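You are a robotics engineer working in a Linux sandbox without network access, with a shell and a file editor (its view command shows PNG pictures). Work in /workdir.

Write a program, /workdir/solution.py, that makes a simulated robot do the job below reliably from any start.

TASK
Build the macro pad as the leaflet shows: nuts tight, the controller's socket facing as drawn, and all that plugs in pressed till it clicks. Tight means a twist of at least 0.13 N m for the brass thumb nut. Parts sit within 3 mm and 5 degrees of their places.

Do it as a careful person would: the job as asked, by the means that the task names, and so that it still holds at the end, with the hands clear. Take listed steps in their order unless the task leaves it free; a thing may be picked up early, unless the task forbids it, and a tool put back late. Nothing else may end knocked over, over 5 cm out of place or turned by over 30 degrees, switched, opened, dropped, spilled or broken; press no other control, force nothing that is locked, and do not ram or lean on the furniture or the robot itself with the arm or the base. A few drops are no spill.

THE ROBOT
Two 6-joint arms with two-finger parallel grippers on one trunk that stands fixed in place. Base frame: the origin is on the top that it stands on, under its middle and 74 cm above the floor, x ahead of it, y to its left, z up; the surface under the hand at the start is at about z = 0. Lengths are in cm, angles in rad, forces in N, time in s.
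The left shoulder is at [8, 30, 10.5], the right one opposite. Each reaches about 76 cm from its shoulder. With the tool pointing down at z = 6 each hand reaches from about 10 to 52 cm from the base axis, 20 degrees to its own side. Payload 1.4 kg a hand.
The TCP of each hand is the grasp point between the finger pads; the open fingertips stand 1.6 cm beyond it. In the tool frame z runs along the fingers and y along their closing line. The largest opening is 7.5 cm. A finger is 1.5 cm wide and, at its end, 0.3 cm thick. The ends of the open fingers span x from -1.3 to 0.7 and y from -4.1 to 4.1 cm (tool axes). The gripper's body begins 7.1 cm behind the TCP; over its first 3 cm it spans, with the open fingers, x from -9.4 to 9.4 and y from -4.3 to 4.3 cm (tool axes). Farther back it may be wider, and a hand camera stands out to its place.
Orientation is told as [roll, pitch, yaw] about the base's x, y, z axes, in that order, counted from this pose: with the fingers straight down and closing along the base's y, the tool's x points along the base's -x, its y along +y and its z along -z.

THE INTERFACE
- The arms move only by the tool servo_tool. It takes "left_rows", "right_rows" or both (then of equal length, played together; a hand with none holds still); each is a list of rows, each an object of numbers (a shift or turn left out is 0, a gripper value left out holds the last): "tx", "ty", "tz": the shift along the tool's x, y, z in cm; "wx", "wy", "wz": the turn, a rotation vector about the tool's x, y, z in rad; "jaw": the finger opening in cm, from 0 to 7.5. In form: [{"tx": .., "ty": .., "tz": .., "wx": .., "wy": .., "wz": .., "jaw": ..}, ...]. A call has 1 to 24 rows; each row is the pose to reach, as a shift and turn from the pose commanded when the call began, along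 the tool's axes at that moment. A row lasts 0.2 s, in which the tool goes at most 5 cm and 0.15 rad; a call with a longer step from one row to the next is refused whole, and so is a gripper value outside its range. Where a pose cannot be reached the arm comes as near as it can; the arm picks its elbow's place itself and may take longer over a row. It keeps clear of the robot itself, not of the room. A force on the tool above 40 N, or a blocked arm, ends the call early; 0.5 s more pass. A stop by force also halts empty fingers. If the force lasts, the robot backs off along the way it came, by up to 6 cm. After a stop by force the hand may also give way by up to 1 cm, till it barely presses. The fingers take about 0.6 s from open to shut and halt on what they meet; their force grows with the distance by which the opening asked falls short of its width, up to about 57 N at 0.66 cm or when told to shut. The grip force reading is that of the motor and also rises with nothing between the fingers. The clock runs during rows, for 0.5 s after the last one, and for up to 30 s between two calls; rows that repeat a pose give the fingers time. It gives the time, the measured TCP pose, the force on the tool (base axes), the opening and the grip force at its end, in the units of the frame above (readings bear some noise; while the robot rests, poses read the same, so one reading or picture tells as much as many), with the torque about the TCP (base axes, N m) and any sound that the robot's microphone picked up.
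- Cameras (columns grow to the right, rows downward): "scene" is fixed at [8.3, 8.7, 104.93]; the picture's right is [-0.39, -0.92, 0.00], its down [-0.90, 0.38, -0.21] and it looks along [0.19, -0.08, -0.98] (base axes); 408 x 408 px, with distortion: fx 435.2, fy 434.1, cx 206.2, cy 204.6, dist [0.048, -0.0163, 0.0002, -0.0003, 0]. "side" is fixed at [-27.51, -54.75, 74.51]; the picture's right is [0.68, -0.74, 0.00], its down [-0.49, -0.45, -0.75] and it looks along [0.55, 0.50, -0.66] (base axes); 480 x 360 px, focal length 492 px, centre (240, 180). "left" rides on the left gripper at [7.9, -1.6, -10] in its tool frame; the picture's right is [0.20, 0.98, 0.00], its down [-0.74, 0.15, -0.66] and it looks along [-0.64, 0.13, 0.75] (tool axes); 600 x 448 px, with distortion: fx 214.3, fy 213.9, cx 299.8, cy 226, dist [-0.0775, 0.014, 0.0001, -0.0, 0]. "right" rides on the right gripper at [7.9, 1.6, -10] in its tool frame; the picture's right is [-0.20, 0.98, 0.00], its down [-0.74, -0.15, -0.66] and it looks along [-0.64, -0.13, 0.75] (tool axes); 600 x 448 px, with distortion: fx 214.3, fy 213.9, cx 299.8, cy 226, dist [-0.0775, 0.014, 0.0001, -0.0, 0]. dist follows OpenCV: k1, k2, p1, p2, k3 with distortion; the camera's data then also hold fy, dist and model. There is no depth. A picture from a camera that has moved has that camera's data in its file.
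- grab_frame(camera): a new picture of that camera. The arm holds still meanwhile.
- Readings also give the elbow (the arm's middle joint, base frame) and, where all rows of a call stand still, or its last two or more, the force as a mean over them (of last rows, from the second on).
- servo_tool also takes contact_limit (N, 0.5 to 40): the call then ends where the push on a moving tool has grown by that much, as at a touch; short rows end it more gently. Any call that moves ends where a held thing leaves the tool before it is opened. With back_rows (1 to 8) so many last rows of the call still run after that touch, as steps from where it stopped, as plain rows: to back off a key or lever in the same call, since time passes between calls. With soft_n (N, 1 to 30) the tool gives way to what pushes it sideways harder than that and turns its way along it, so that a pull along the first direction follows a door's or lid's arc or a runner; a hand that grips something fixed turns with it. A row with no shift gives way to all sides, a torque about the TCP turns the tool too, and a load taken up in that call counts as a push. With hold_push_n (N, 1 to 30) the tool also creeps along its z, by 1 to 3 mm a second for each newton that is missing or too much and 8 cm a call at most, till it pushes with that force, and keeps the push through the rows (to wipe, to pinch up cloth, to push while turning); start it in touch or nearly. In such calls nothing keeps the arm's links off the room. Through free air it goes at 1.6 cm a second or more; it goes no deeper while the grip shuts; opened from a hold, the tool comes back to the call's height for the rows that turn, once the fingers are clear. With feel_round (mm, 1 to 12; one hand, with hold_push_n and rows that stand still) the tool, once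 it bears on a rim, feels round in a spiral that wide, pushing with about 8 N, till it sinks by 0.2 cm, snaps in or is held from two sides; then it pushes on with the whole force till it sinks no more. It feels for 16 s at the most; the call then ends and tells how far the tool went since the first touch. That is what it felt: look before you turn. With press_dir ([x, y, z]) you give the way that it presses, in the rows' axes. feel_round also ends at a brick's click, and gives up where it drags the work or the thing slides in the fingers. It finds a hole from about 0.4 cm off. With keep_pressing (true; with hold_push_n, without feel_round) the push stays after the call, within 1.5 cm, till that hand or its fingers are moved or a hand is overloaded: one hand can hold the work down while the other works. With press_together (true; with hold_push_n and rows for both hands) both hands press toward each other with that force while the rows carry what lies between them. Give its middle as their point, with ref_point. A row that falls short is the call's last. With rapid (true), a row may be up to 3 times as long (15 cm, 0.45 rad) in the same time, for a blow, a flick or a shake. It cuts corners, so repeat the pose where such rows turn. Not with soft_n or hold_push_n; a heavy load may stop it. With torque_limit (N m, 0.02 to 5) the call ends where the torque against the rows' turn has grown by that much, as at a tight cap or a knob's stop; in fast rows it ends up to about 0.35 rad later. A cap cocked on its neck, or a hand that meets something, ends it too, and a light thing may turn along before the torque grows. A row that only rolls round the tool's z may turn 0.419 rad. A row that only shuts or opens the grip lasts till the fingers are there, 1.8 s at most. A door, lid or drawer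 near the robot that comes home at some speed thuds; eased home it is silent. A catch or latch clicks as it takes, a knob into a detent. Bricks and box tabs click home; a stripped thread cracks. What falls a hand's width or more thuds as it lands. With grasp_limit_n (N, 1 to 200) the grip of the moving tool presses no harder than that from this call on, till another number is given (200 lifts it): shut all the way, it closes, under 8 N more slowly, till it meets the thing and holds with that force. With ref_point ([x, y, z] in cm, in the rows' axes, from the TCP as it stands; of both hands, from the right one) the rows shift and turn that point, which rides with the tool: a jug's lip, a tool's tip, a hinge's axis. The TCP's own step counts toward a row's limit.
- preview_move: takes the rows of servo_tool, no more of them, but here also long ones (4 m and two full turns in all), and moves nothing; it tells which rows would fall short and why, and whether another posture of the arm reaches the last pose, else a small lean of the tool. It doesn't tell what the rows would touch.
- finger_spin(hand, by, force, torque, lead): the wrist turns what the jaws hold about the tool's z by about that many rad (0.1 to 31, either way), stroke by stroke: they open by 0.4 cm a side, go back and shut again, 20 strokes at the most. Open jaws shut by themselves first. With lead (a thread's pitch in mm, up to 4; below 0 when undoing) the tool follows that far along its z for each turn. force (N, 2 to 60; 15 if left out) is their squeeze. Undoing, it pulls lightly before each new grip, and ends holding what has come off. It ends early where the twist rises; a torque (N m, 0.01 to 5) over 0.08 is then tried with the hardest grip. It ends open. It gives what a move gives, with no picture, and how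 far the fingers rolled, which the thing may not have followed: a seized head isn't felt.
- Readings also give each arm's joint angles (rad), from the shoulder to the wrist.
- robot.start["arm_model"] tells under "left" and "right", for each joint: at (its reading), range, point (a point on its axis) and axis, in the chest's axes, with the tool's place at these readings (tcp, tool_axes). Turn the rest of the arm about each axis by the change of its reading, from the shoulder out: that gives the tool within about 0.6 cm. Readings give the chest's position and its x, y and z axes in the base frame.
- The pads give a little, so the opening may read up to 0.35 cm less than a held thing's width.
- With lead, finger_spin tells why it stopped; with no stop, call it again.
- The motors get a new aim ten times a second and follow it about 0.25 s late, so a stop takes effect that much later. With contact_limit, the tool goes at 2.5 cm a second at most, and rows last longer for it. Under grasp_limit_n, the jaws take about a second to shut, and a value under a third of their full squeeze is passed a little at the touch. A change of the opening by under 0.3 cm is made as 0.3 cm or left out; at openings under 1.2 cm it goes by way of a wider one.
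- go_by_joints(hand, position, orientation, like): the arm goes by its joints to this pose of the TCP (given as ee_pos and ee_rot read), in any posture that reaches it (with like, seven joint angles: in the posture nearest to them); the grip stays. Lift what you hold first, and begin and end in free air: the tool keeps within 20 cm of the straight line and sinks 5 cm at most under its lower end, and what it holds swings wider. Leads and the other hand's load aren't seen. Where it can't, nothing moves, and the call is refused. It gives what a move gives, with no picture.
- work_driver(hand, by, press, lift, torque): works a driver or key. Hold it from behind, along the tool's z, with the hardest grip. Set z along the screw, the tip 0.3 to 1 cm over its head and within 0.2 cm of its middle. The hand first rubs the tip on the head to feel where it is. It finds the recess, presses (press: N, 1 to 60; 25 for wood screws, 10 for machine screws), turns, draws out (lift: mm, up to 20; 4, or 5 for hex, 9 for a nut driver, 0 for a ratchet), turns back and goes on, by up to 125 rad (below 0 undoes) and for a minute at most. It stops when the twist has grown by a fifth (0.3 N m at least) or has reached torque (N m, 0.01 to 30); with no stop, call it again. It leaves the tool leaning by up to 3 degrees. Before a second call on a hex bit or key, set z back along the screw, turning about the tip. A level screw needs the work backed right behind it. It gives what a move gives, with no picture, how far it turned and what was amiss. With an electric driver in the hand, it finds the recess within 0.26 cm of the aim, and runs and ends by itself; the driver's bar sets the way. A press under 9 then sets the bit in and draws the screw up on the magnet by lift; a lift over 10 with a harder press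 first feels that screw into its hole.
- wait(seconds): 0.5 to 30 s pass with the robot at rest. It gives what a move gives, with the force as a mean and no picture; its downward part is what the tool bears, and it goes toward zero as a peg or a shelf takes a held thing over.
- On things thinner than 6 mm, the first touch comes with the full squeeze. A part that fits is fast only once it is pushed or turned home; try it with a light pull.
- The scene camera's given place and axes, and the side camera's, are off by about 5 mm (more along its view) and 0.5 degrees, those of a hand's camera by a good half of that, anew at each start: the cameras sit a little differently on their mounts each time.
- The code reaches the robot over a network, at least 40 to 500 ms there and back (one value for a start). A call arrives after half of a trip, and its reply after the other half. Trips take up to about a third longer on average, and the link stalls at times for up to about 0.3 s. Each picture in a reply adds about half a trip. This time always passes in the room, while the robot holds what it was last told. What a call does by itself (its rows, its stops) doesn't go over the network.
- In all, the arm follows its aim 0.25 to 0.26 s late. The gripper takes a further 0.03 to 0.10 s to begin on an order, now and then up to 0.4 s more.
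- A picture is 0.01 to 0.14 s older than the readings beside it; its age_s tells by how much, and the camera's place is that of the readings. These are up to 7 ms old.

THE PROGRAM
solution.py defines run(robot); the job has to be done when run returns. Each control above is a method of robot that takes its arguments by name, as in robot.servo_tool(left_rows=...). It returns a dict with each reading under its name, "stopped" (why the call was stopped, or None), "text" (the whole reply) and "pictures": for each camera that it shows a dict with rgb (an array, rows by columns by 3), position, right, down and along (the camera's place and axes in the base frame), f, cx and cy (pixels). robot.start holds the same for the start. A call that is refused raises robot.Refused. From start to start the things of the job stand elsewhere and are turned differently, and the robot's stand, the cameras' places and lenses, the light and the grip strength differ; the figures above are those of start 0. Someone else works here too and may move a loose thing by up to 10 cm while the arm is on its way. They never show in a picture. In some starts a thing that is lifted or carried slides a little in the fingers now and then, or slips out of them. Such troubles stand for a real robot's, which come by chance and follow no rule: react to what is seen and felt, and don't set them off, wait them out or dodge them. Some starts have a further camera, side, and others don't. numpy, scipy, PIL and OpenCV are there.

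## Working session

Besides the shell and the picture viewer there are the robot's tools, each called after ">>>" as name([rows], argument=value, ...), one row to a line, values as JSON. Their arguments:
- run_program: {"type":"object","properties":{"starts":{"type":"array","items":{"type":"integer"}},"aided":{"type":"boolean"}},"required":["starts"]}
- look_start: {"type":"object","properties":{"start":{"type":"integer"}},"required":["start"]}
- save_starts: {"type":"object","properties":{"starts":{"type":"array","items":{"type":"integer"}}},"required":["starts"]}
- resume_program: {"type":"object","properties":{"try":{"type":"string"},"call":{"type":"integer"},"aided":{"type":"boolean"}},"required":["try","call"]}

Start 0 reads:
t: 0.0
left_ee_pos: [39.62, 29.64, 11.25]
left_ee_rot: [-0.007, 0.024, 0.0]
left_contact_force: [0.4, -0.9, -0.5]
left_torque: [0.02, 0.03, 0.01]
left_width: 7.5
left_finger_force: 0.0
left_joint angles: [0.007, 0.447, 0.0, 1.33, 1.389, 1.564, 0.005]
left_elbow: [19.4, 29.9, 34.3]
right_ee_pos: [39.84, -29.62, 11.91]
right_ee_rot: [0.002, 0.029, -0.012]
right_contact_force: [0.8, -0.4, -0.3]
right_torque: [-0.03, -0.01, -0.03]
right_width: 7.5
right_finger_force: 0.0
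right_joint angles: [0.007, 0.463, 0.0, 1.283, 1.426, 1.569, 0.019]
right_elbow: [19.8, -29.89, 34.1]
chest position: [0.01, -0.01, 10.5]
chest axes: [[1.0, 0.0, 0.0], [0.0, 1.0, 0.0], [0.0, 0.0, 1.0]]
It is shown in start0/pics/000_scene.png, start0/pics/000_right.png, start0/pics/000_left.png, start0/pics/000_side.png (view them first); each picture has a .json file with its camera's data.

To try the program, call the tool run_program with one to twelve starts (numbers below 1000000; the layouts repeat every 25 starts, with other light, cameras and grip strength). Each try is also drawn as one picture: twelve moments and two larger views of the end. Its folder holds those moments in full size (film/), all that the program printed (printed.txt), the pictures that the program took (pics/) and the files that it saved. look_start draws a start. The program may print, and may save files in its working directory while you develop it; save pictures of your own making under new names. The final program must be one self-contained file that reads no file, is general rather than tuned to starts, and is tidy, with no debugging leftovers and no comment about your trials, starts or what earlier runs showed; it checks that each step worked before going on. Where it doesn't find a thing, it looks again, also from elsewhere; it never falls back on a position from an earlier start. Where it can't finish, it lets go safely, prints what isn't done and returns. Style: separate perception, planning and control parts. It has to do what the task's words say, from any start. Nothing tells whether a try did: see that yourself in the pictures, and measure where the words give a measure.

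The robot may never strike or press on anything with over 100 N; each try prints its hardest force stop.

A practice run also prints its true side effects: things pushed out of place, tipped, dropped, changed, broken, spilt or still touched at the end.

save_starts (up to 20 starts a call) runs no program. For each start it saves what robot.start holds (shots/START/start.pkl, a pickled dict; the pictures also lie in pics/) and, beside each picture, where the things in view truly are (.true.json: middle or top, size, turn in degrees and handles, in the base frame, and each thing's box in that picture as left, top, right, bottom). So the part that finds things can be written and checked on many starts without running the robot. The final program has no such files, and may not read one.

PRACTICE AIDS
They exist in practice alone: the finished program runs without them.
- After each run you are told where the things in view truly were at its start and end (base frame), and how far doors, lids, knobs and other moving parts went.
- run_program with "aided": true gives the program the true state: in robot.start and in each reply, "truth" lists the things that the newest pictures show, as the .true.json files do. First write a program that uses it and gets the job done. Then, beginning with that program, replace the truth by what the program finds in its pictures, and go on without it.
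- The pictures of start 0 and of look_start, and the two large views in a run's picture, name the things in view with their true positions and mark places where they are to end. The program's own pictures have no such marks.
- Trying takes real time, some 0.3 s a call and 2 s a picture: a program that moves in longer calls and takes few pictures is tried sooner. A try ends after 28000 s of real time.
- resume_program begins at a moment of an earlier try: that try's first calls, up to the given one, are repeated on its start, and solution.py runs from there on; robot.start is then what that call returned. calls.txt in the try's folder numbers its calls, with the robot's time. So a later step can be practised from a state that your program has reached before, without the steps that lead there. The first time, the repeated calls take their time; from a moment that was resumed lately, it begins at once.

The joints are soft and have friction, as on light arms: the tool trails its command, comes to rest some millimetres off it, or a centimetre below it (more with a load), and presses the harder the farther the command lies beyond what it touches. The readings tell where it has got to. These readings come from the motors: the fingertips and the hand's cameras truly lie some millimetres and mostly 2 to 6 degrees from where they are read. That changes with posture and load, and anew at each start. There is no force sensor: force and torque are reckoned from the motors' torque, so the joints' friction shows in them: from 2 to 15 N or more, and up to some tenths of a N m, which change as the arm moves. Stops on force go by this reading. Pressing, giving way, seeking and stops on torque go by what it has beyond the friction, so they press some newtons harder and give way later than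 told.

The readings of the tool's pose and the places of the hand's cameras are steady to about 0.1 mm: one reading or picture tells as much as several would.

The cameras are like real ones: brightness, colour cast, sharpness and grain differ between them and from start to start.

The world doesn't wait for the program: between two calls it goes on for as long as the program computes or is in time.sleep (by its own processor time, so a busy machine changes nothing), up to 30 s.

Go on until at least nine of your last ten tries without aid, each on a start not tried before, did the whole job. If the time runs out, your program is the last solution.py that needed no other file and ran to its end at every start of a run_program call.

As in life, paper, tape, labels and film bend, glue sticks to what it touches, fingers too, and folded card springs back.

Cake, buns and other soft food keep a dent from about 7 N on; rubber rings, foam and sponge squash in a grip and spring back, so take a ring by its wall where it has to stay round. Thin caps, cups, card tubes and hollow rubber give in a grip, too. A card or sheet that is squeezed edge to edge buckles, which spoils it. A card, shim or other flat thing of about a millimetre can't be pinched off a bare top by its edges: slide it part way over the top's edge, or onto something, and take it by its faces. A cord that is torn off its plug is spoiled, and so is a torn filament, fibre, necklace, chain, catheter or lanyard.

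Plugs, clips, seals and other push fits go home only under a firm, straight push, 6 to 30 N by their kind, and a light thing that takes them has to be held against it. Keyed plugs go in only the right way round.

```bash
cd /workdir; ls -laR . | head -60; nproc; free -g; python3 -c "import cv2, numpy, scipy; print(cv2.__version__, numpy.__version__, scipy.__version__)"; python3 --version
```

```text
.:
total 16
drwxr-xr-x  4 agent agent 4096 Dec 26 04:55 .
drwxr-xr-x 22 root  root  4096 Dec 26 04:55 ..
drwxr-xr-x  2 agent agent 4096 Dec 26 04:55 pics
drwxr-xr-x  3 agent agent 4096 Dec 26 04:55 start0

./pics:
total 8
drwxr-xr-x 2 agent agent 4096 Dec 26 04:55 .
drwxr-xr-x 4 agent agent 4096 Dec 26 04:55 ..

./start0:
total 12
drwxr-xr-x 3 agent agent 4096 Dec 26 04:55 .
drwxr-xr-x 4 agent agent 4096 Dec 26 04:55 ..
drwxr-xr-x 2 agent agent 4096 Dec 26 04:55 pics

./start0/pics:
total 1352
drwxr-xr-x 2 agent agent   4096 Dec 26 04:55 .
drwxr-xr-x 3 agent agent   4096 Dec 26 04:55 ..
-rw-r--r-- 1 agent agent    269 Jan  1  1970 000_left.json
-rw-r--r-- 1 agent agent 412290 Jan  1  1970 000_left.png
-rw-r--r-- 1 agent agent    272 Jan  1  1970 000_right.json
-rw-r--r-- 1 agent agent 396413 Jan  1  1970 000_right.png
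-rw-r--r-- 1 agent agent    266 Jan  1  1970 000_scene.json
-rw-r--r-- 1 agent agent 274294 Jan  1  1970 000_scene.png
-rw-r--r-- 1 agent agent    197 Jan  1  1970 000_side.json
-rw-r--r-- 1 agent agent 272184 Jan  1  1970 000_side.png
2
               total        used        free      shared  buff/cache   available
Mem:               3           0           3           0           0           3
Swap:              0           0           0
4.12.0 2.3.5 1.16.1
Python 3.13.15
```

View /workdir/start0/pics/000_scene.png

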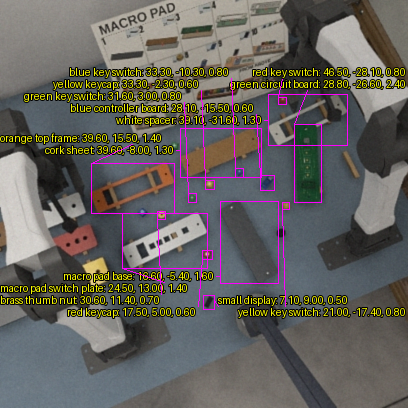

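View /workdir/start0/pics/000_right.png

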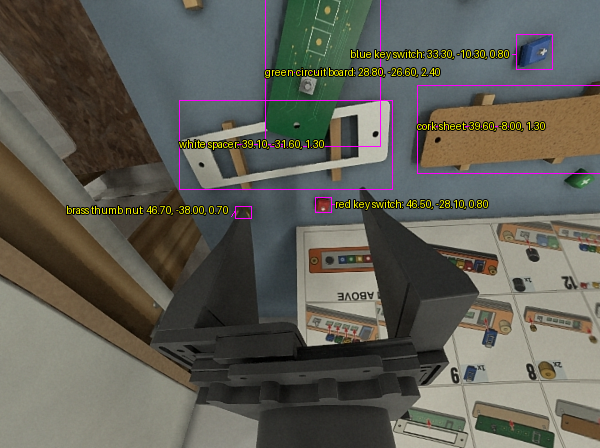

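View /workdir/start0/pics/000_left.png

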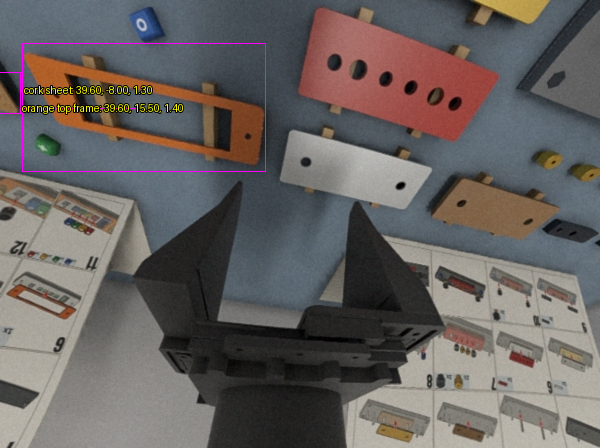

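View /workdir/start0/pics/000_side.png

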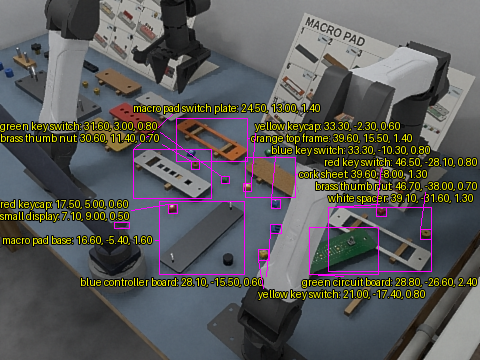

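>>> save_starts(starts=[0,1,2,3,4,5,6,7,8,9,10,11])

```text
shots/0: start.pkl, pics/000_scene.true.json, pics/000_right.true.json, pics/000_left.true.json, pics/000_side.true.json
shots/1: start.pkl, pics/000_scene.true.json, pics/000_right.true.json, pics/000_left.true.json, pics/000_side.true.json
shots/2: start.pkl, pics/000_scene.true.json, pics/000_right.true.json, pics/000_left.true.json, pics/000_side.true.json
shots/3: start.pkl, pics/000_scene.true.json, pics/000_right.true.json, pics/000_left.true.json, pics/000_side.true.json
shots/4: start.pkl, pics/000_scene.true.json, pics/000_right.true.json, pics/000_left.true.json, pics/000_side.true.json
shots/5: start.pkl, pics/000_scene.true.json, pics/000_right.true.json, pics/000_left.true.json, pics/000_side.true.json
shots/6: start.pkl, pics/000_scene.true.json, pics/000_right.true.json, pics/000_left.true.json, pics/000_side.true.json
shots/7: start.pkl, pics/000_scene.true.json, pics/000_right.true.json, pics/000_left.true.json, pics/000_side.true.json
shots/8: start.pkl, pics/000_scene.true.json, pics/000_right.true.json, pics/000_left.true.json, pics/000_side.true.json
shots/9: start.pkl, pics/000_scene.true.json, pics/000_right.true.json, pics/000_left.true.json, pics/000_side.true.json
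shots/10: start.pkl, pics/000_scene.true.json, pics/000_right.true.json, pics/000_left.true.json, pics/000_side.true.json
shots/11: start.pkl, pics/000_scene.true.json, pics/000_right.true.json, pics/000_left.true.json, pics/000_side.true.json
```

```bash
cd /workdir; cat start0/pics/*.json; ls -R shots | head -40; pip list 2>/dev/null; which gcc g++ clang
```

```text
{"position": [32.02, 28.15, 21.54], "right": [-0.203, 0.9792, 0.0001], "down": [0.7553, 0.1566, 0.6365], "along": [0.6232, 0.1293, -0.7713], "f": 214.3, "cx": 299.8, "cy": 226.0, "fy": 213.9, "dist": [-0.0775, 0.014, 0.0001, -0.0, 0], "model": "radial", "age_s": 0.085}{"position": [32.41, -27.94, 22.15], "right": [0.2149, 0.9766, -0.0029], "down": [0.756, -0.1645, 0.6335], "along": [0.6182, -0.1383, -0.7738], "f": 214.3, "cx": 299.8, "cy": 226.0, "fy": 213.9, "dist": [-0.0775, 0.014, 0.0001, -0.0, 0], "model": "radial", "age_s": 0.085}{"position": [8.3, 8.7, 104.93], "right": [-0.3907, -0.9205, 0.0], "down": [-0.9, 0.382, -0.2098], "along": [0.1931, -0.082, -0.9777], "f": 435.2, "cx": 206.2, "cy": 204.6, "fy": 434.1, "dist": [0.048, -0.0163, 0.0002, -0.0003, 0], "model": "radial", "age_s": 0.096}{"position": [-27.51, -54.75, 74.51], "right": [0.6752, -0.7377, 0.0], "down": [-0.4903, -0.4487, -0.7472], "along": [0.5512, 0.5045, -0.6646], "f": 492.1, "cx": 240.0, "cy": 180.0, "age_s": 0.075}shots:
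0
1
10
11
2
3
4
5
6
7
8
9

shots/0:
pics
start.pkl

shots/0/pics:
000_left.json
000_left.png
000_left.true.json
000_right.json
000_right.png
000_right.true.json
000_scene.json
000_scene.png
000_scene.true.json
000_side.json
000_side.png
000_side.true.json

shots/1:
pics
start.pkl

shots/1/pics:
000_left.json
000_left.png
000_left.true.jsonwhich: no gcc in (/usr/local/sbin:/usr/local/bin:/usr/sbin:/usr/bin:/sbin:/bin)
which: no g++ in (/usr/local/sbin:/usr/local/bin:/usr/sbin:/usr/bin:/sbin:/bin)
which: no clang in (/usr/local/sbin:/usr/local/bin:/usr/sbin:/usr/bin:/sbin:/bin)
```

```bash
cd /workdir; python3 -c "
import pickle, json
s=pickle.load(open('shots/0/start.pkl','rb'))
for k,v in s.items():
    if k!='pictures': print(k, ':', v)
for k,v in s['pictures'].items(): print(k, {a:(b if a!='rgb' else b.shape) for a,b in v.items()})
"; for c in scene side right left; do echo $c; cat shots/0/pics/000_$c.true.json; echo; done; ls /usr/local/lib/python3*/site-packages
```

```text
stopped : None
text : t: 0.0
left_ee_pos: [39.62, 29.64, 11.25]
left_ee_rot: [-0.007, 0.024, 0.0]
left_contact_force: [0.4, -0.9, -0.5]
left_torque: [0.02, 0.03, 0.01]
left_width: 7.5
left_finger_force: 0.0
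left_joint angles: [0.007, 0.447, 0.0, 1.33, 1.389, 1.564, 0.005]
left_elbow: [19.4, 29.9, 34.3]
right_ee_pos: [39.84, -29.62, 11.91]
right_ee_rot: [0.002, 0.029, -0.012]
right_contact_force: [0.8, -0.4, -0.3]
right_torque: [-0.03, -0.01, -0.03]
right_width: 7.5
right_finger_force: 0.0
right_joint angles: [0.007, 0.463, 0.0, 1.283, 1.426, 1.569, 0.019]
right_elbow: [19.8, -29.89, 34.1]
chest position: [0.01, -0.01, 10.5]
chest axes: [[1.0, 0.0, 0.0], [0.0, 1.0, 0.0], [0.0, 0.0, 1.0]]
t : 0.0
left_ee_pos : [39.62, 29.64, 11.25]
left_ee_rot : [-0.007, 0.024, 0.0]
left_contact_force : [0.4, -0.9, -0.5]
left_torque : [0.02, 0.03, 0.01]
left_width : 7.5
left_finger_force : 0.0
left_joint angles : [0.007, 0.447, 0.0, 1.33, 1.389, 1.564, 0.005]
left_elbow : [19.4, 29.9, 34.3]
right_ee_pos : [39.84, -29.62, 11.91]
right_ee_rot : [0.002, 0.029, -0.012]
right_contact_force : [0.8, -0.4, -0.3]
right_torque : [-0.03, -0.01, -0.03]
right_width : 7.5
right_finger_force : 0.0
right_joint angles : [0.007, 0.463, 0.0, 1.283, 1.426, 1.569, 0.019]
right_elbow : [19.8, -29.89, 34.1]
chest position : [0.01, -0.01, 10.5]
chest axes : [[1.0, 0.0, 0.0], [0.0, 1.0, 0.0], [0.0, 0.0, 1.0]]
arm_model : {'left': {'at': [0.00646, 0.44698, 0.0, 1.32942, 1.38963, 1.56399, 0.00611], 'range': [[-2.58309, 3.01942], [-1.53589, 2.05949], [0.0, 0.0], [0.03491, 3.05433], [-1.53589, 1.53589], [0.03491, 3.10669], [-2.05949, 2.05949]], 'point': [[6.0, 30.0, -4.09], [8.0, 29.98, 0.0], [8.0, 29.98, 0.0], [19.41, 29.91, 23.81], [44.62, 29.75, 24.68], [48.39, 29.73, 17.18], [44.35, 29.73, 13.75]], 'axis': [[0.0, 0.0, -1.0], [0.0064, 1.0, 0.0], [0.0, 0.0, 0.0], [0.0064, 1.0, 0.0], [0.0064, 1.0, 0.0], [0.9997, -0.0064, -0.0245], [0.0246, 0.0067, 0.9997]], 'slides': [False, False, False, False, False, False, False], 'tcp':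 [39.63, 29.64, 0.76], 'tool_axes': [[-0.9997, 0.0004, 0.0245], [0.0002, 1.0, -0.0067], [-0.0246, -0.0067, -0.9997]]}, 'right': {'at': [0.00733, 0.46181, 0.0, 1.28317, 1.42541, 1.56818, 0.01972], 'range': [[-2.58309, 3.01942], [-1.53589, 2.05949], [0.0, 0.0], [0.03491, 3.05433], [-1.53589, 1.53589], [0.03491, 3.10669], [-2.05949, 2.05949]], 'point': [[6.0, -30.0, -4.09], [8.0, -29.98, 0.0], [8.0, -29.98, 0.0], [19.76, -29.9, 23.64], [44.93, -29.71, 25.3], [48.67, -29.69, 17.79], [44.62, -29.71, 14.37]], 'axis': [[0.0, 0.0, 1.0], [-0.0073, 1.0, 0.0], [0.0, 0.0, 0.0], [-0.0073, 1.0, 0.0], [-0.0073, 1.0, 0.0], [-0.9996, -0.0073, 0.0289], [-0.0289, 0.0024, -0.9996]], 'slides': [False, False, False, False, False, False, False], 'tcp': [39.84, -29.62, 1.41], 'tool_axes': [[-0.9995, 0.0124, 0.0289], [0.0124, 0.9999, 0.002], [-0.0289, 0.0024, -0.9996]]}}
scene {'position': array([  8.3 ,   8.7 , 104.93]), 'right': array([-0.3907, -0.9205,  0.    ]), 'down': array([-0.9   ,  0.382 , -0.2098]), 'along': array([ 0.1931, -0.082 , -0.9777]), 'f': 435.2, 'cx': 206.2, 'cy': 204.6, 'fy': 434.1, 'dist': array([ 0.048 , -0.0163,  0.0002, -0.0003,  0.    ]), 'model': 'radial', 'age_s': 0.096, 'rgb': (408, 408, 3)}
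right {'position': array([ 32.41, -27.94,  22.15]), 'right': array([ 0.2149,  0.9766, -0.0029]), 'down': array([ 0.756 , -0.1645,  0.6335]), 'along': array([ 0.6182, -0.1383, -0.7738]), 'f': 214.3, 'cx': 299.8, 'cy': 226.0, 'fy': 213.9, 'dist': array([-0.0775,  0.014 ,  0.0001, -0.    ,  0.    ]), 'model': 'radial', 'age_s': 0.085, 'rgb': (448, 600, 3)}
left {'position': array([32.02, 28.15, 21.54]), 'right': array([-2.030e-01,  9.792e-01,  1.000e-04]), 'down': array([0.7553, 0.1566, 0.6365]), 'along': array([ 0.6232,  0.1293, -0.7713]), 'f': 214.3, 'cx': 299.8, 'cy': 226.0, 'fy': 213.9, 'dist': array([-0.0775,  0.014 ,  0.0001, -0.    ,  0.    ]), 'model': 'radial', 'age_s': 0.085, 'rgb': (448, 600, 3)}
side {'position': array([-27.51, -54.75,  74.51]), 'right': array([ 0.6752, -0.7377,  0.    ]), 'down': array([-0.4903, -0.4487, -0.7472]), 'along': array([ 0.5512,  0.5045, -0.6646]), 'f': 492.1, 'cx': 240.0, 'cy': 180.0, 'age_s': 0.075, 'rgb': (360, 480, 3)}
scene
{"time_s": 0.0, "things": [{"name": "macro pad base", "centre": [16.6, -5.4, 1.6], "size": [20.0, 5.6, 3.2], "yaw": 5.0, "tilt": 0, "foot_top_z": [0.0, 3.2], "box": [220, 201, 278, 283]}, {"name": "cork sheet", "centre": [39.6, -8.0, 1.3], "size": [20.0, 5.6, 0.2], "yaw": -90.0, "tilt": 0, "foot_top_z": [1.2, 1.4], "box": [180, 128, 261, 177]}, {"name": "green circuit board", "centre": [28.8, -26.6, 2.4], "size": [20.0, 5.6, 2.1], "yaw": -23.0, "tilt": 1, "foot_top_z": [1.2, 3.5], "box": [294, 124, 321, 202]}, {"name": "white spacer", "centre": [39.1, -31.6, 1.3], "size": [20.0, 5.6, 0.2], "yaw": -87.0, "tilt": 0, "foot_top_z": [1.2, 1.4], "box": [268, 94, 347, 145]}, {"name": "macro pad switch plate", "centre": [24.5, 13.0, 1.4], "size": [20.0, 5.6, 0.3], "yaw": -87.0, "tilt": 0, "foot_top_z": [1.2, 1.5], "box":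 [122, 213, 207, 268]}, {"name": "orange top frame", "centre": [39.6, 15.5, 1.4], "size": [20.0, 5.6, 0.3], "yaw": -90.0, "tilt": 0, "foot_top_z": [1.2, 1.5], "box": [91, 163, 174, 213]}, {"name": "brass thumb nut", "centre": [46.7, -38.0, 0.7], "size": [1.8, 1.8, 1.3], "yaw": -114.0, "tilt": 0, "foot_top_z": [0.0, 1.3]}, {"name": "brass thumb nut", "centre": [30.6, 11.4, 0.7], "size": [1.8, 1.8, 1.3], "yaw": 44.0, "tilt": 0, "foot_top_z": [0.0, 1.3], "box": [157, 211, 165, 219]}, {"name": "blue controller board", "centre": [28.1, -15.5, 0.6], "size": [1.8, 3.5, 1.2], "yaw": -151.0, "tilt": 0, "foot_top_z": [0.0, 1.2], "box": [260, 175, 274, 190]}, {"name": "small display", "centre": [7.1, 9.0, 0.5], "size": [1.5, 3.0, 1.0], "yaw": 38.0, "tilt": 0, "foot_top_z": [0.0, 1.0], "box": [203, 295, 214, 309]}, {"name": "red key switch", "centre": [46.5, -28.1, 0.8], "size": [1.6, 1.6, 1.5], "yaw": 164.0, "tilt": 0, "foot_top_z": [0.0, 1.5], "box": [278, 97, 286, 104]}, {"name": "yellow key switch", "centre": [21.0, -17.4, 0.8], "size": [1.6, 1.6, 1.5], "yaw": 162.0, "tilt": 0, "foot_top_z": [0.0, 1.5], "box": [282, 202, 289, 209]}, {"name": "green key switch", "centre": [31.6, 3.0, 0.8], "size": [1.6, 1.6, 1.5], "yaw": -57.0, "tilt": 0, "foot_top_z": [0.0, 1.5], "box": [188, 193, 196, 202]}, {"name": "blue key switch", "centre": [33.3, -10.3, 0.8], "size": [1.6, 1.6, 1.5], "yaw": -74.0, "tilt": 0, "foot_top_z": [0.0, 1.5], "box": [235, 168, 243, 177]}, {"name": "red keycap", "centre": [17.5, 5.0, 0.6], "size": [1.8, 1.8, 1.1], "yaw": 142.0, "tilt": 0, "foot_top_z": [0.0, 1.1], "box": [202, 250, 212, 259]}, {"name": "yellow keycap", "centre": [33.3, -2.3, 0.6], "size": [1.8, 1.8, 1.1], "yaw": 136.0, "tilt": 0, "foot_top_z": [0.0, 1.1], "box": [205, 180, 214, 189]}]}
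side
{"time_s": 0.0, "things": [{"name": "macro pad base", "centre": [16.6, -5.4, 1.6], "size": [20.0, 5.6, 3.2], "yaw": 5.0, "tilt": 0, "foot_top_z": [0.0, 3.2], "box": [159, 201, 244, 274]}, {"name": "cork sheet", "centre": [39.6, -8.0, 1.3], "size": [20.0, 5.6, 0.2], "yaw": -90.0, "tilt": 0, "foot_top_z": [1.2, 1.4], "box": [245, 157, 295, 197]}, {"name": "green circuit board", "centre": [28.8, -26.6, 2.4], "size": [20.0, 5.6, 2.1], "yaw": -23.0, "tilt": 1, "foot_top_z": [1.2, 3.5], "box": [309, 227, 378, 274]}, {"name": "white spacer", "centre": [39.1, -31.6, 1.3], "size": [20.0, 5.6, 0.2], "yaw": -87.0, "tilt": 0, "foot_top_z": [1.2, 1.4], "box": [328, 207, 431, 271]}, {"name": "macro pad switch plate", "centre": [24.5, 13.0, 1.4], "size": [20.0, 5.6, 0.3], "yaw": -87.0, "tilt": 0, "foot_top_z": [1.2, 1.5], "box": [133, 149, 211, 198]}, {"name": "orange top frame", "centre": [39.6, 15.5, 1.4], "size": [20.0, 5.6, 0.3], "yaw": -90.0, "tilt": 0, "foot_top_z": [1.2, 1.5], "box": [176, 118, 247, 161]}, {"name": "brass thumb nut", "centre": [46.7, -38.0, 0.7], "size": [1.8, 1.8, 1.3], "yaw": -114.0, "tilt": 0, "foot_top_z": [0.0, 1.3], "box": [420, 229, 431, 239]}, {"name": "brass thumb nut", "centre": [30.6, 11.4, 0.7], "size": [1.8, 1.8, 1.3], "yaw": 44.0, "tilt": 0, "foot_top_z": [0.0, 1.3], "box": [191, 161, 199, 169]}, {"name": "blue controller board", "centre": [28.1, -15.5, 0.6], "size": [1.8, 3.5, 1.2], "yaw": -151.0, "tilt": 0, "foot_top_z": [0.0, 1.2], "box": [270, 224, 281, 233]}, {"name": "small display", "centre": [7.1, 9.0, 0.5], "size": [1.5, 3.0, 1.0], "yaw": 38.0, "tilt": 0, "foot_top_z": [0.0, 1.0], "box": [114, 222, 129, 228]}, {"name": "red key switch", "centre": [46.5, -28.1, 0.8], "size": [1.6, 1.6, 1.5], "yaw": 164.0, "tilt": 0, "foot_top_z": [0.0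, 1.5], "box": [376, 207, 386, 216]}, {"name": "yellow key switch", "centre": [21.0, -17.4, 0.8], "size": [1.6, 1.6, 1.5], "yaw": 162.0, "tilt": 0, "foot_top_z": [0.0, 1.5], "box": [258, 249, 269, 260]}, {"name": "green key switch", "centre": [31.6, 3.0, 0.8], "size": [1.6, 1.6, 1.5], "yaw": -57.0, "tilt": 0, "foot_top_z": [0.0, 1.5], "box": [221, 176, 229, 183]}, {"name": "blue key switch", "centre": [33.3, -10.3, 0.8], "size": [1.6, 1.6, 1.5], "yaw": -74.0, "tilt": 0, "foot_top_z": [0.0, 1.5], "box": [271, 199, 280, 208]}, {"name": "red keycap", "centre": [17.5, 5.0, 0.6], "size": [1.8, 1.8, 1.1], "yaw": 142.0, "tilt": 0, "foot_top_z": [0.0, 1.1], "box": [168, 204, 177, 213]}, {"name": "yellow keycap", "centre": [33.3, -2.3, 0.6], "size": [1.8, 1.8, 1.1], "yaw": 136.0, "tilt": 0, "foot_top_z": [0.0, 1.1], "box": [243, 183, 251, 191]}]}
right
{"time_s": 0.0, "things": [{"name": "macro pad base", "centre": [16.6, -5.4, 1.6], "size": [20.0, 5.6, 3.2], "yaw": 5.0, "tilt": 0, "foot_top_z": [0.0, 3.2]}, {"name": "cork sheet", "centre": [39.6, -8.0, 1.3], "size": [20.0, 5.6, 0.2], "yaw": -90.0, "tilt": 0, "foot_top_z": [1.2, 1.4], "box": [417, 85, 605, 173]}, {"name": "green circuit board", "centre": [28.8, -26.6, 2.4], "size": [20.0, 5.6, 2.1], "yaw": -23.0, "tilt": 1, "foot_top_z": [1.2, 3.5], "box": [265, -7, 380, 146]}, {"name": "white spacer", "centre": [39.1, -31.6, 1.3], "size": [20.0, 5.6, 0.2], "yaw": -87.0, "tilt": 0, "foot_top_z": [1.2, 1.4], "box": [179, 100, 392, 189]}, {"name": "macro pad switch plate", "centre": [24.5, 13.0, 1.4], "size": [20.0, 5.6, 0.3], "yaw": -87.0, "tilt": 0, "foot_top_z": [1.2, 1.5]}, {"name": "orange top frame", "centre": [39.6, 15.5, 1.4], "size": [20.0, 5.6, 0.3], "yaw": -90.0, "tilt": 0, "foot_top_z": [1.2, 1.5]}, {"name": "brass thumb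 nut", "centre": [46.7, -38.0, 0.7], "size": [1.8, 1.8, 1.3], "yaw": -114.0, "tilt": 0, "foot_top_z": [0.0, 1.3], "box": [235, 206, 251, 218]}, {"name": "brass thumb nut", "centre": [30.6, 11.4, 0.7], "size": [1.8, 1.8, 1.3], "yaw": 44.0, "tilt": 0, "foot_top_z": [0.0, 1.3]}, {"name": "blue controller board", "centre": [28.1, -15.5, 0.6], "size": [1.8, 3.5, 1.2], "yaw": -151.0, "tilt": 0, "foot_top_z": [0.0, 1.2]}, {"name": "small display", "centre": [7.1, 9.0, 0.5], "size": [1.5, 3.0, 1.0], "yaw": 38.0, "tilt": 0, "foot_top_z": [0.0, 1.0]}, {"name": "red key switch", "centre": [46.5, -28.1, 0.8], "size": [1.6, 1.6, 1.5], "yaw": 164.0, "tilt": 0, "foot_top_z": [0.0, 1.5], "box": [315, 197, 331, 212]}, {"name": "yellow key switch", "centre": [21.0, -17.4, 0.8], "size": [1.6, 1.6, 1.5], "yaw": 162.0, "tilt": 0, "foot_top_z": [0.0, 1.5]}, {"name": "green key switch", "centre": [31.6, 3.0, 0.8], "size": [1.6, 1.6, 1.5], "yaw": -57.0, "tilt": 0, "foot_top_z": [0.0, 1.5]}, {"name": "blue key switch", "centre": [33.3, -10.3, 0.8], "size": [1.6, 1.6, 1.5], "yaw": -74.0, "tilt": 0, "foot_top_z": [0.0, 1.5], "box": [516, 34, 552, 69]}, {"name": "red keycap", "centre": [17.5, 5.0, 0.6], "size": [1.8, 1.8, 1.1], "yaw": 142.0, "tilt": 0, "foot_top_z": [0.0, 1.1]}, {"name": "yellow keycap", "centre": [33.3, -2.3, 0.6], "size": [1.8, 1.8, 1.1], "yaw": 136.0, "tilt": 0, "foot_top_z": [0.0, 1.1]}]}
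left
```

```bash
cd /workdir; mkdir -p v; python3 -c "
import cv2
for c,s in (('scene',3),('side',3),('right',2),('left',2)):
    im=cv2.imread(f'shots/0/pics/000_{c}.png'); cv2.imwrite(f'v/s0_{c}.png',cv2.resize(im,None,fx=s,fy=s,interpolation=cv2.INTER_CUBIC))
"
```

```text
(no output)
```

View /workdir/v/s0_scene.png

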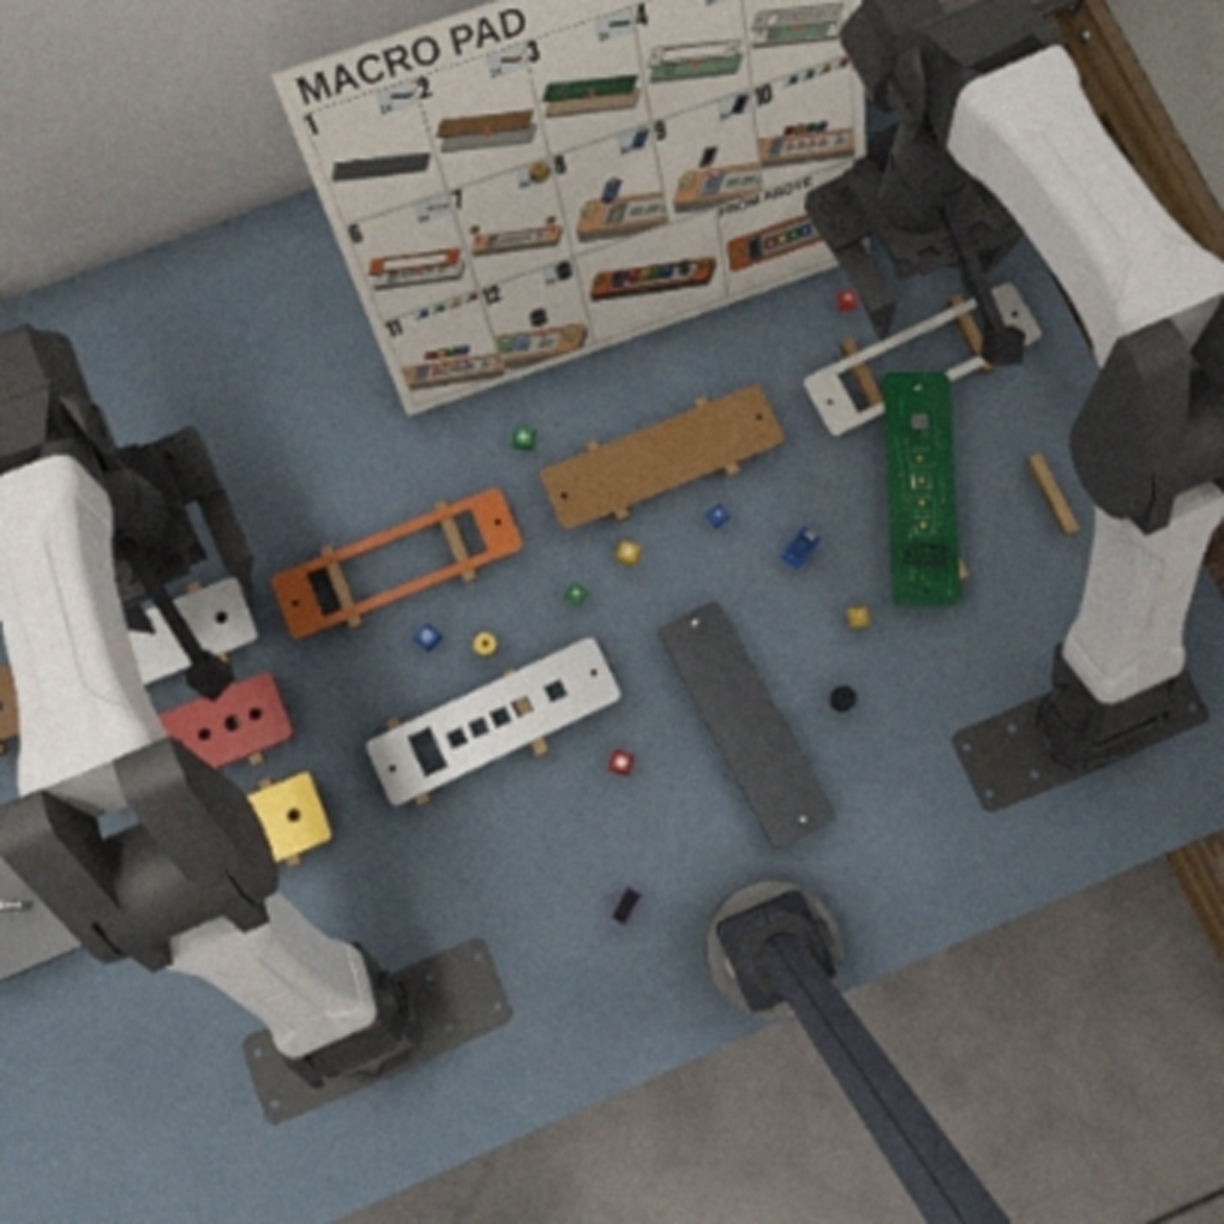

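View /workdir/v/s0_side.png

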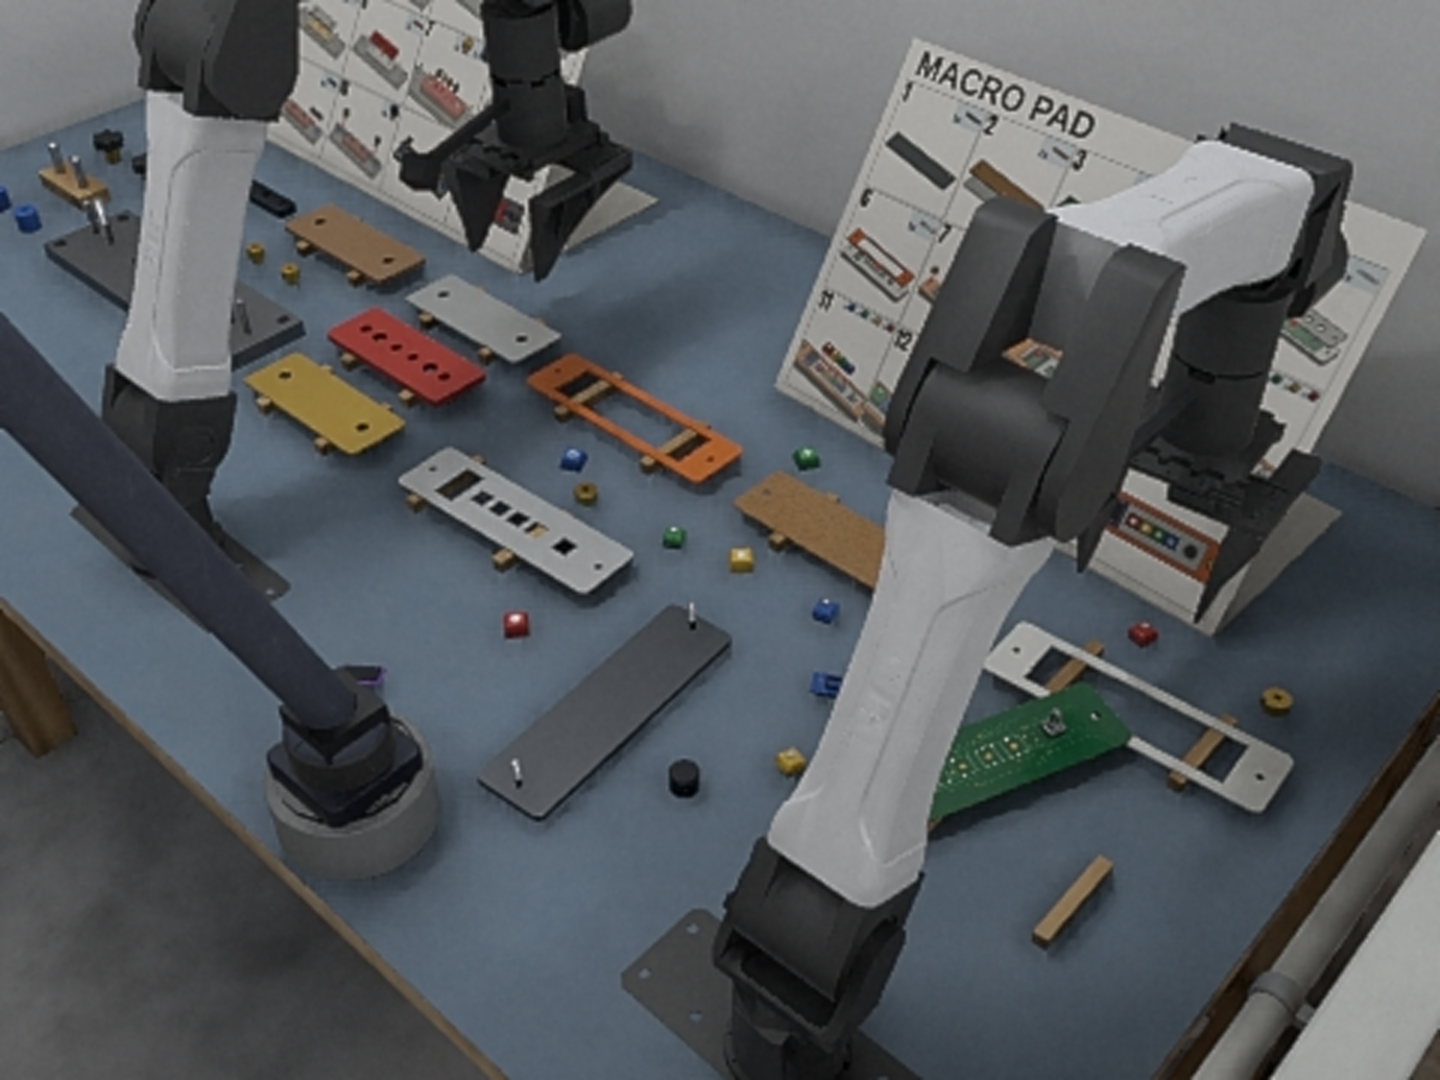

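>>> save_starts(starts=[12,13,14,15,16,17,18,19,20,21,22,23,24,25,26,27])

```text
shots/12: start.pkl, pics/000_scene.true.json, pics/000_right.true.json, pics/000_left.true.json, pics/000_side.true.json
shots/13: start.pkl, pics/000_scene.true.json, pics/000_right.true.json, pics/000_left.true.json, pics/000_side.true.json
shots/14: start.pkl, pics/000_scene.true.json, pics/000_right.true.json, pics/000_left.true.json, pics/000_side.true.json
shots/15: start.pkl, pics/000_scene.true.json, pics/000_right.true.json, pics/000_left.true.json, pics/000_side.true.json
shots/16: start.pkl, pics/000_scene.true.json, pics/000_right.true.json, pics/000_left.true.json, pics/000_side.true.json
shots/17: start.pkl, pics/000_scene.true.json, pics/000_right.true.json, pics/000_left.true.json, pics/000_side.true.json
shots/18: start.pkl, pics/000_scene.true.json, pics/000_right.true.json, pics/000_left.true.json, pics/000_side.true.json
shots/19: start.pkl, pics/000_scene.true.json, pics/000_right.true.json, pics/000_left.true.json, pics/000_side.true.json
shots/20: start.pkl, pics/000_scene.true.json, pics/000_right.true.json, pics/000_left.true.json, pics/000_side.true.json
shots/21: start.pkl, pics/000_scene.true.json, pics/000_right.true.json, pics/000_left.true.json, pics/000_side.true.json
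shots/22: start.pkl, pics/000_scene.true.json, pics/000_right.true.json, pics/000_left.true.json, pics/000_side.true.json
shots/23: start.pkl, pics/000_scene.true.json, pics/000_right.true.json, pics/000_left.true.json, pics/000_side.true.json
shots/24: start.pkl, pics/000_scene.true.json, pics/000_right.true.json, pics/000_left.true.json, pics/000_side.true.json
shots/25: start.pkl, pics/000_scene.true.json, pics/000_right.true.json, pics/000_left.true.json, pics/000_side.true.json
shots/26: start.pkl, pics/000_scene.true.json, pics/000_right.true.json, pics/000_left.true.json, pics/000_side.true.json
shots/27: start.pkl, pics/000_scene.true.json, pics/000_right.true.json, pics/000_left.true.json, pics/000_side.true.json
```

```bash
cd /workdir; python3 -c "
import cv2, numpy as np
for g in range(3):
    ims=[]
    for i in range(g*4,g*4+4):
        im=cv2.imread(f'shots/{i}/pics/000_scene.png'); im=cv2.resize(im,None,fx=2,fy=2,interpolation=cv2.INTER_CUBIC); cv2.putText(im,str(i),(10,40),0,1.2,(0,255,255),2); ims.append(im)
    cv2.imwrite(f'v/m{g}.png',np.vstack([np.hstack(ims[:2]),np.hstack(ims[2:])]))
"
```

```text
(no output)
```

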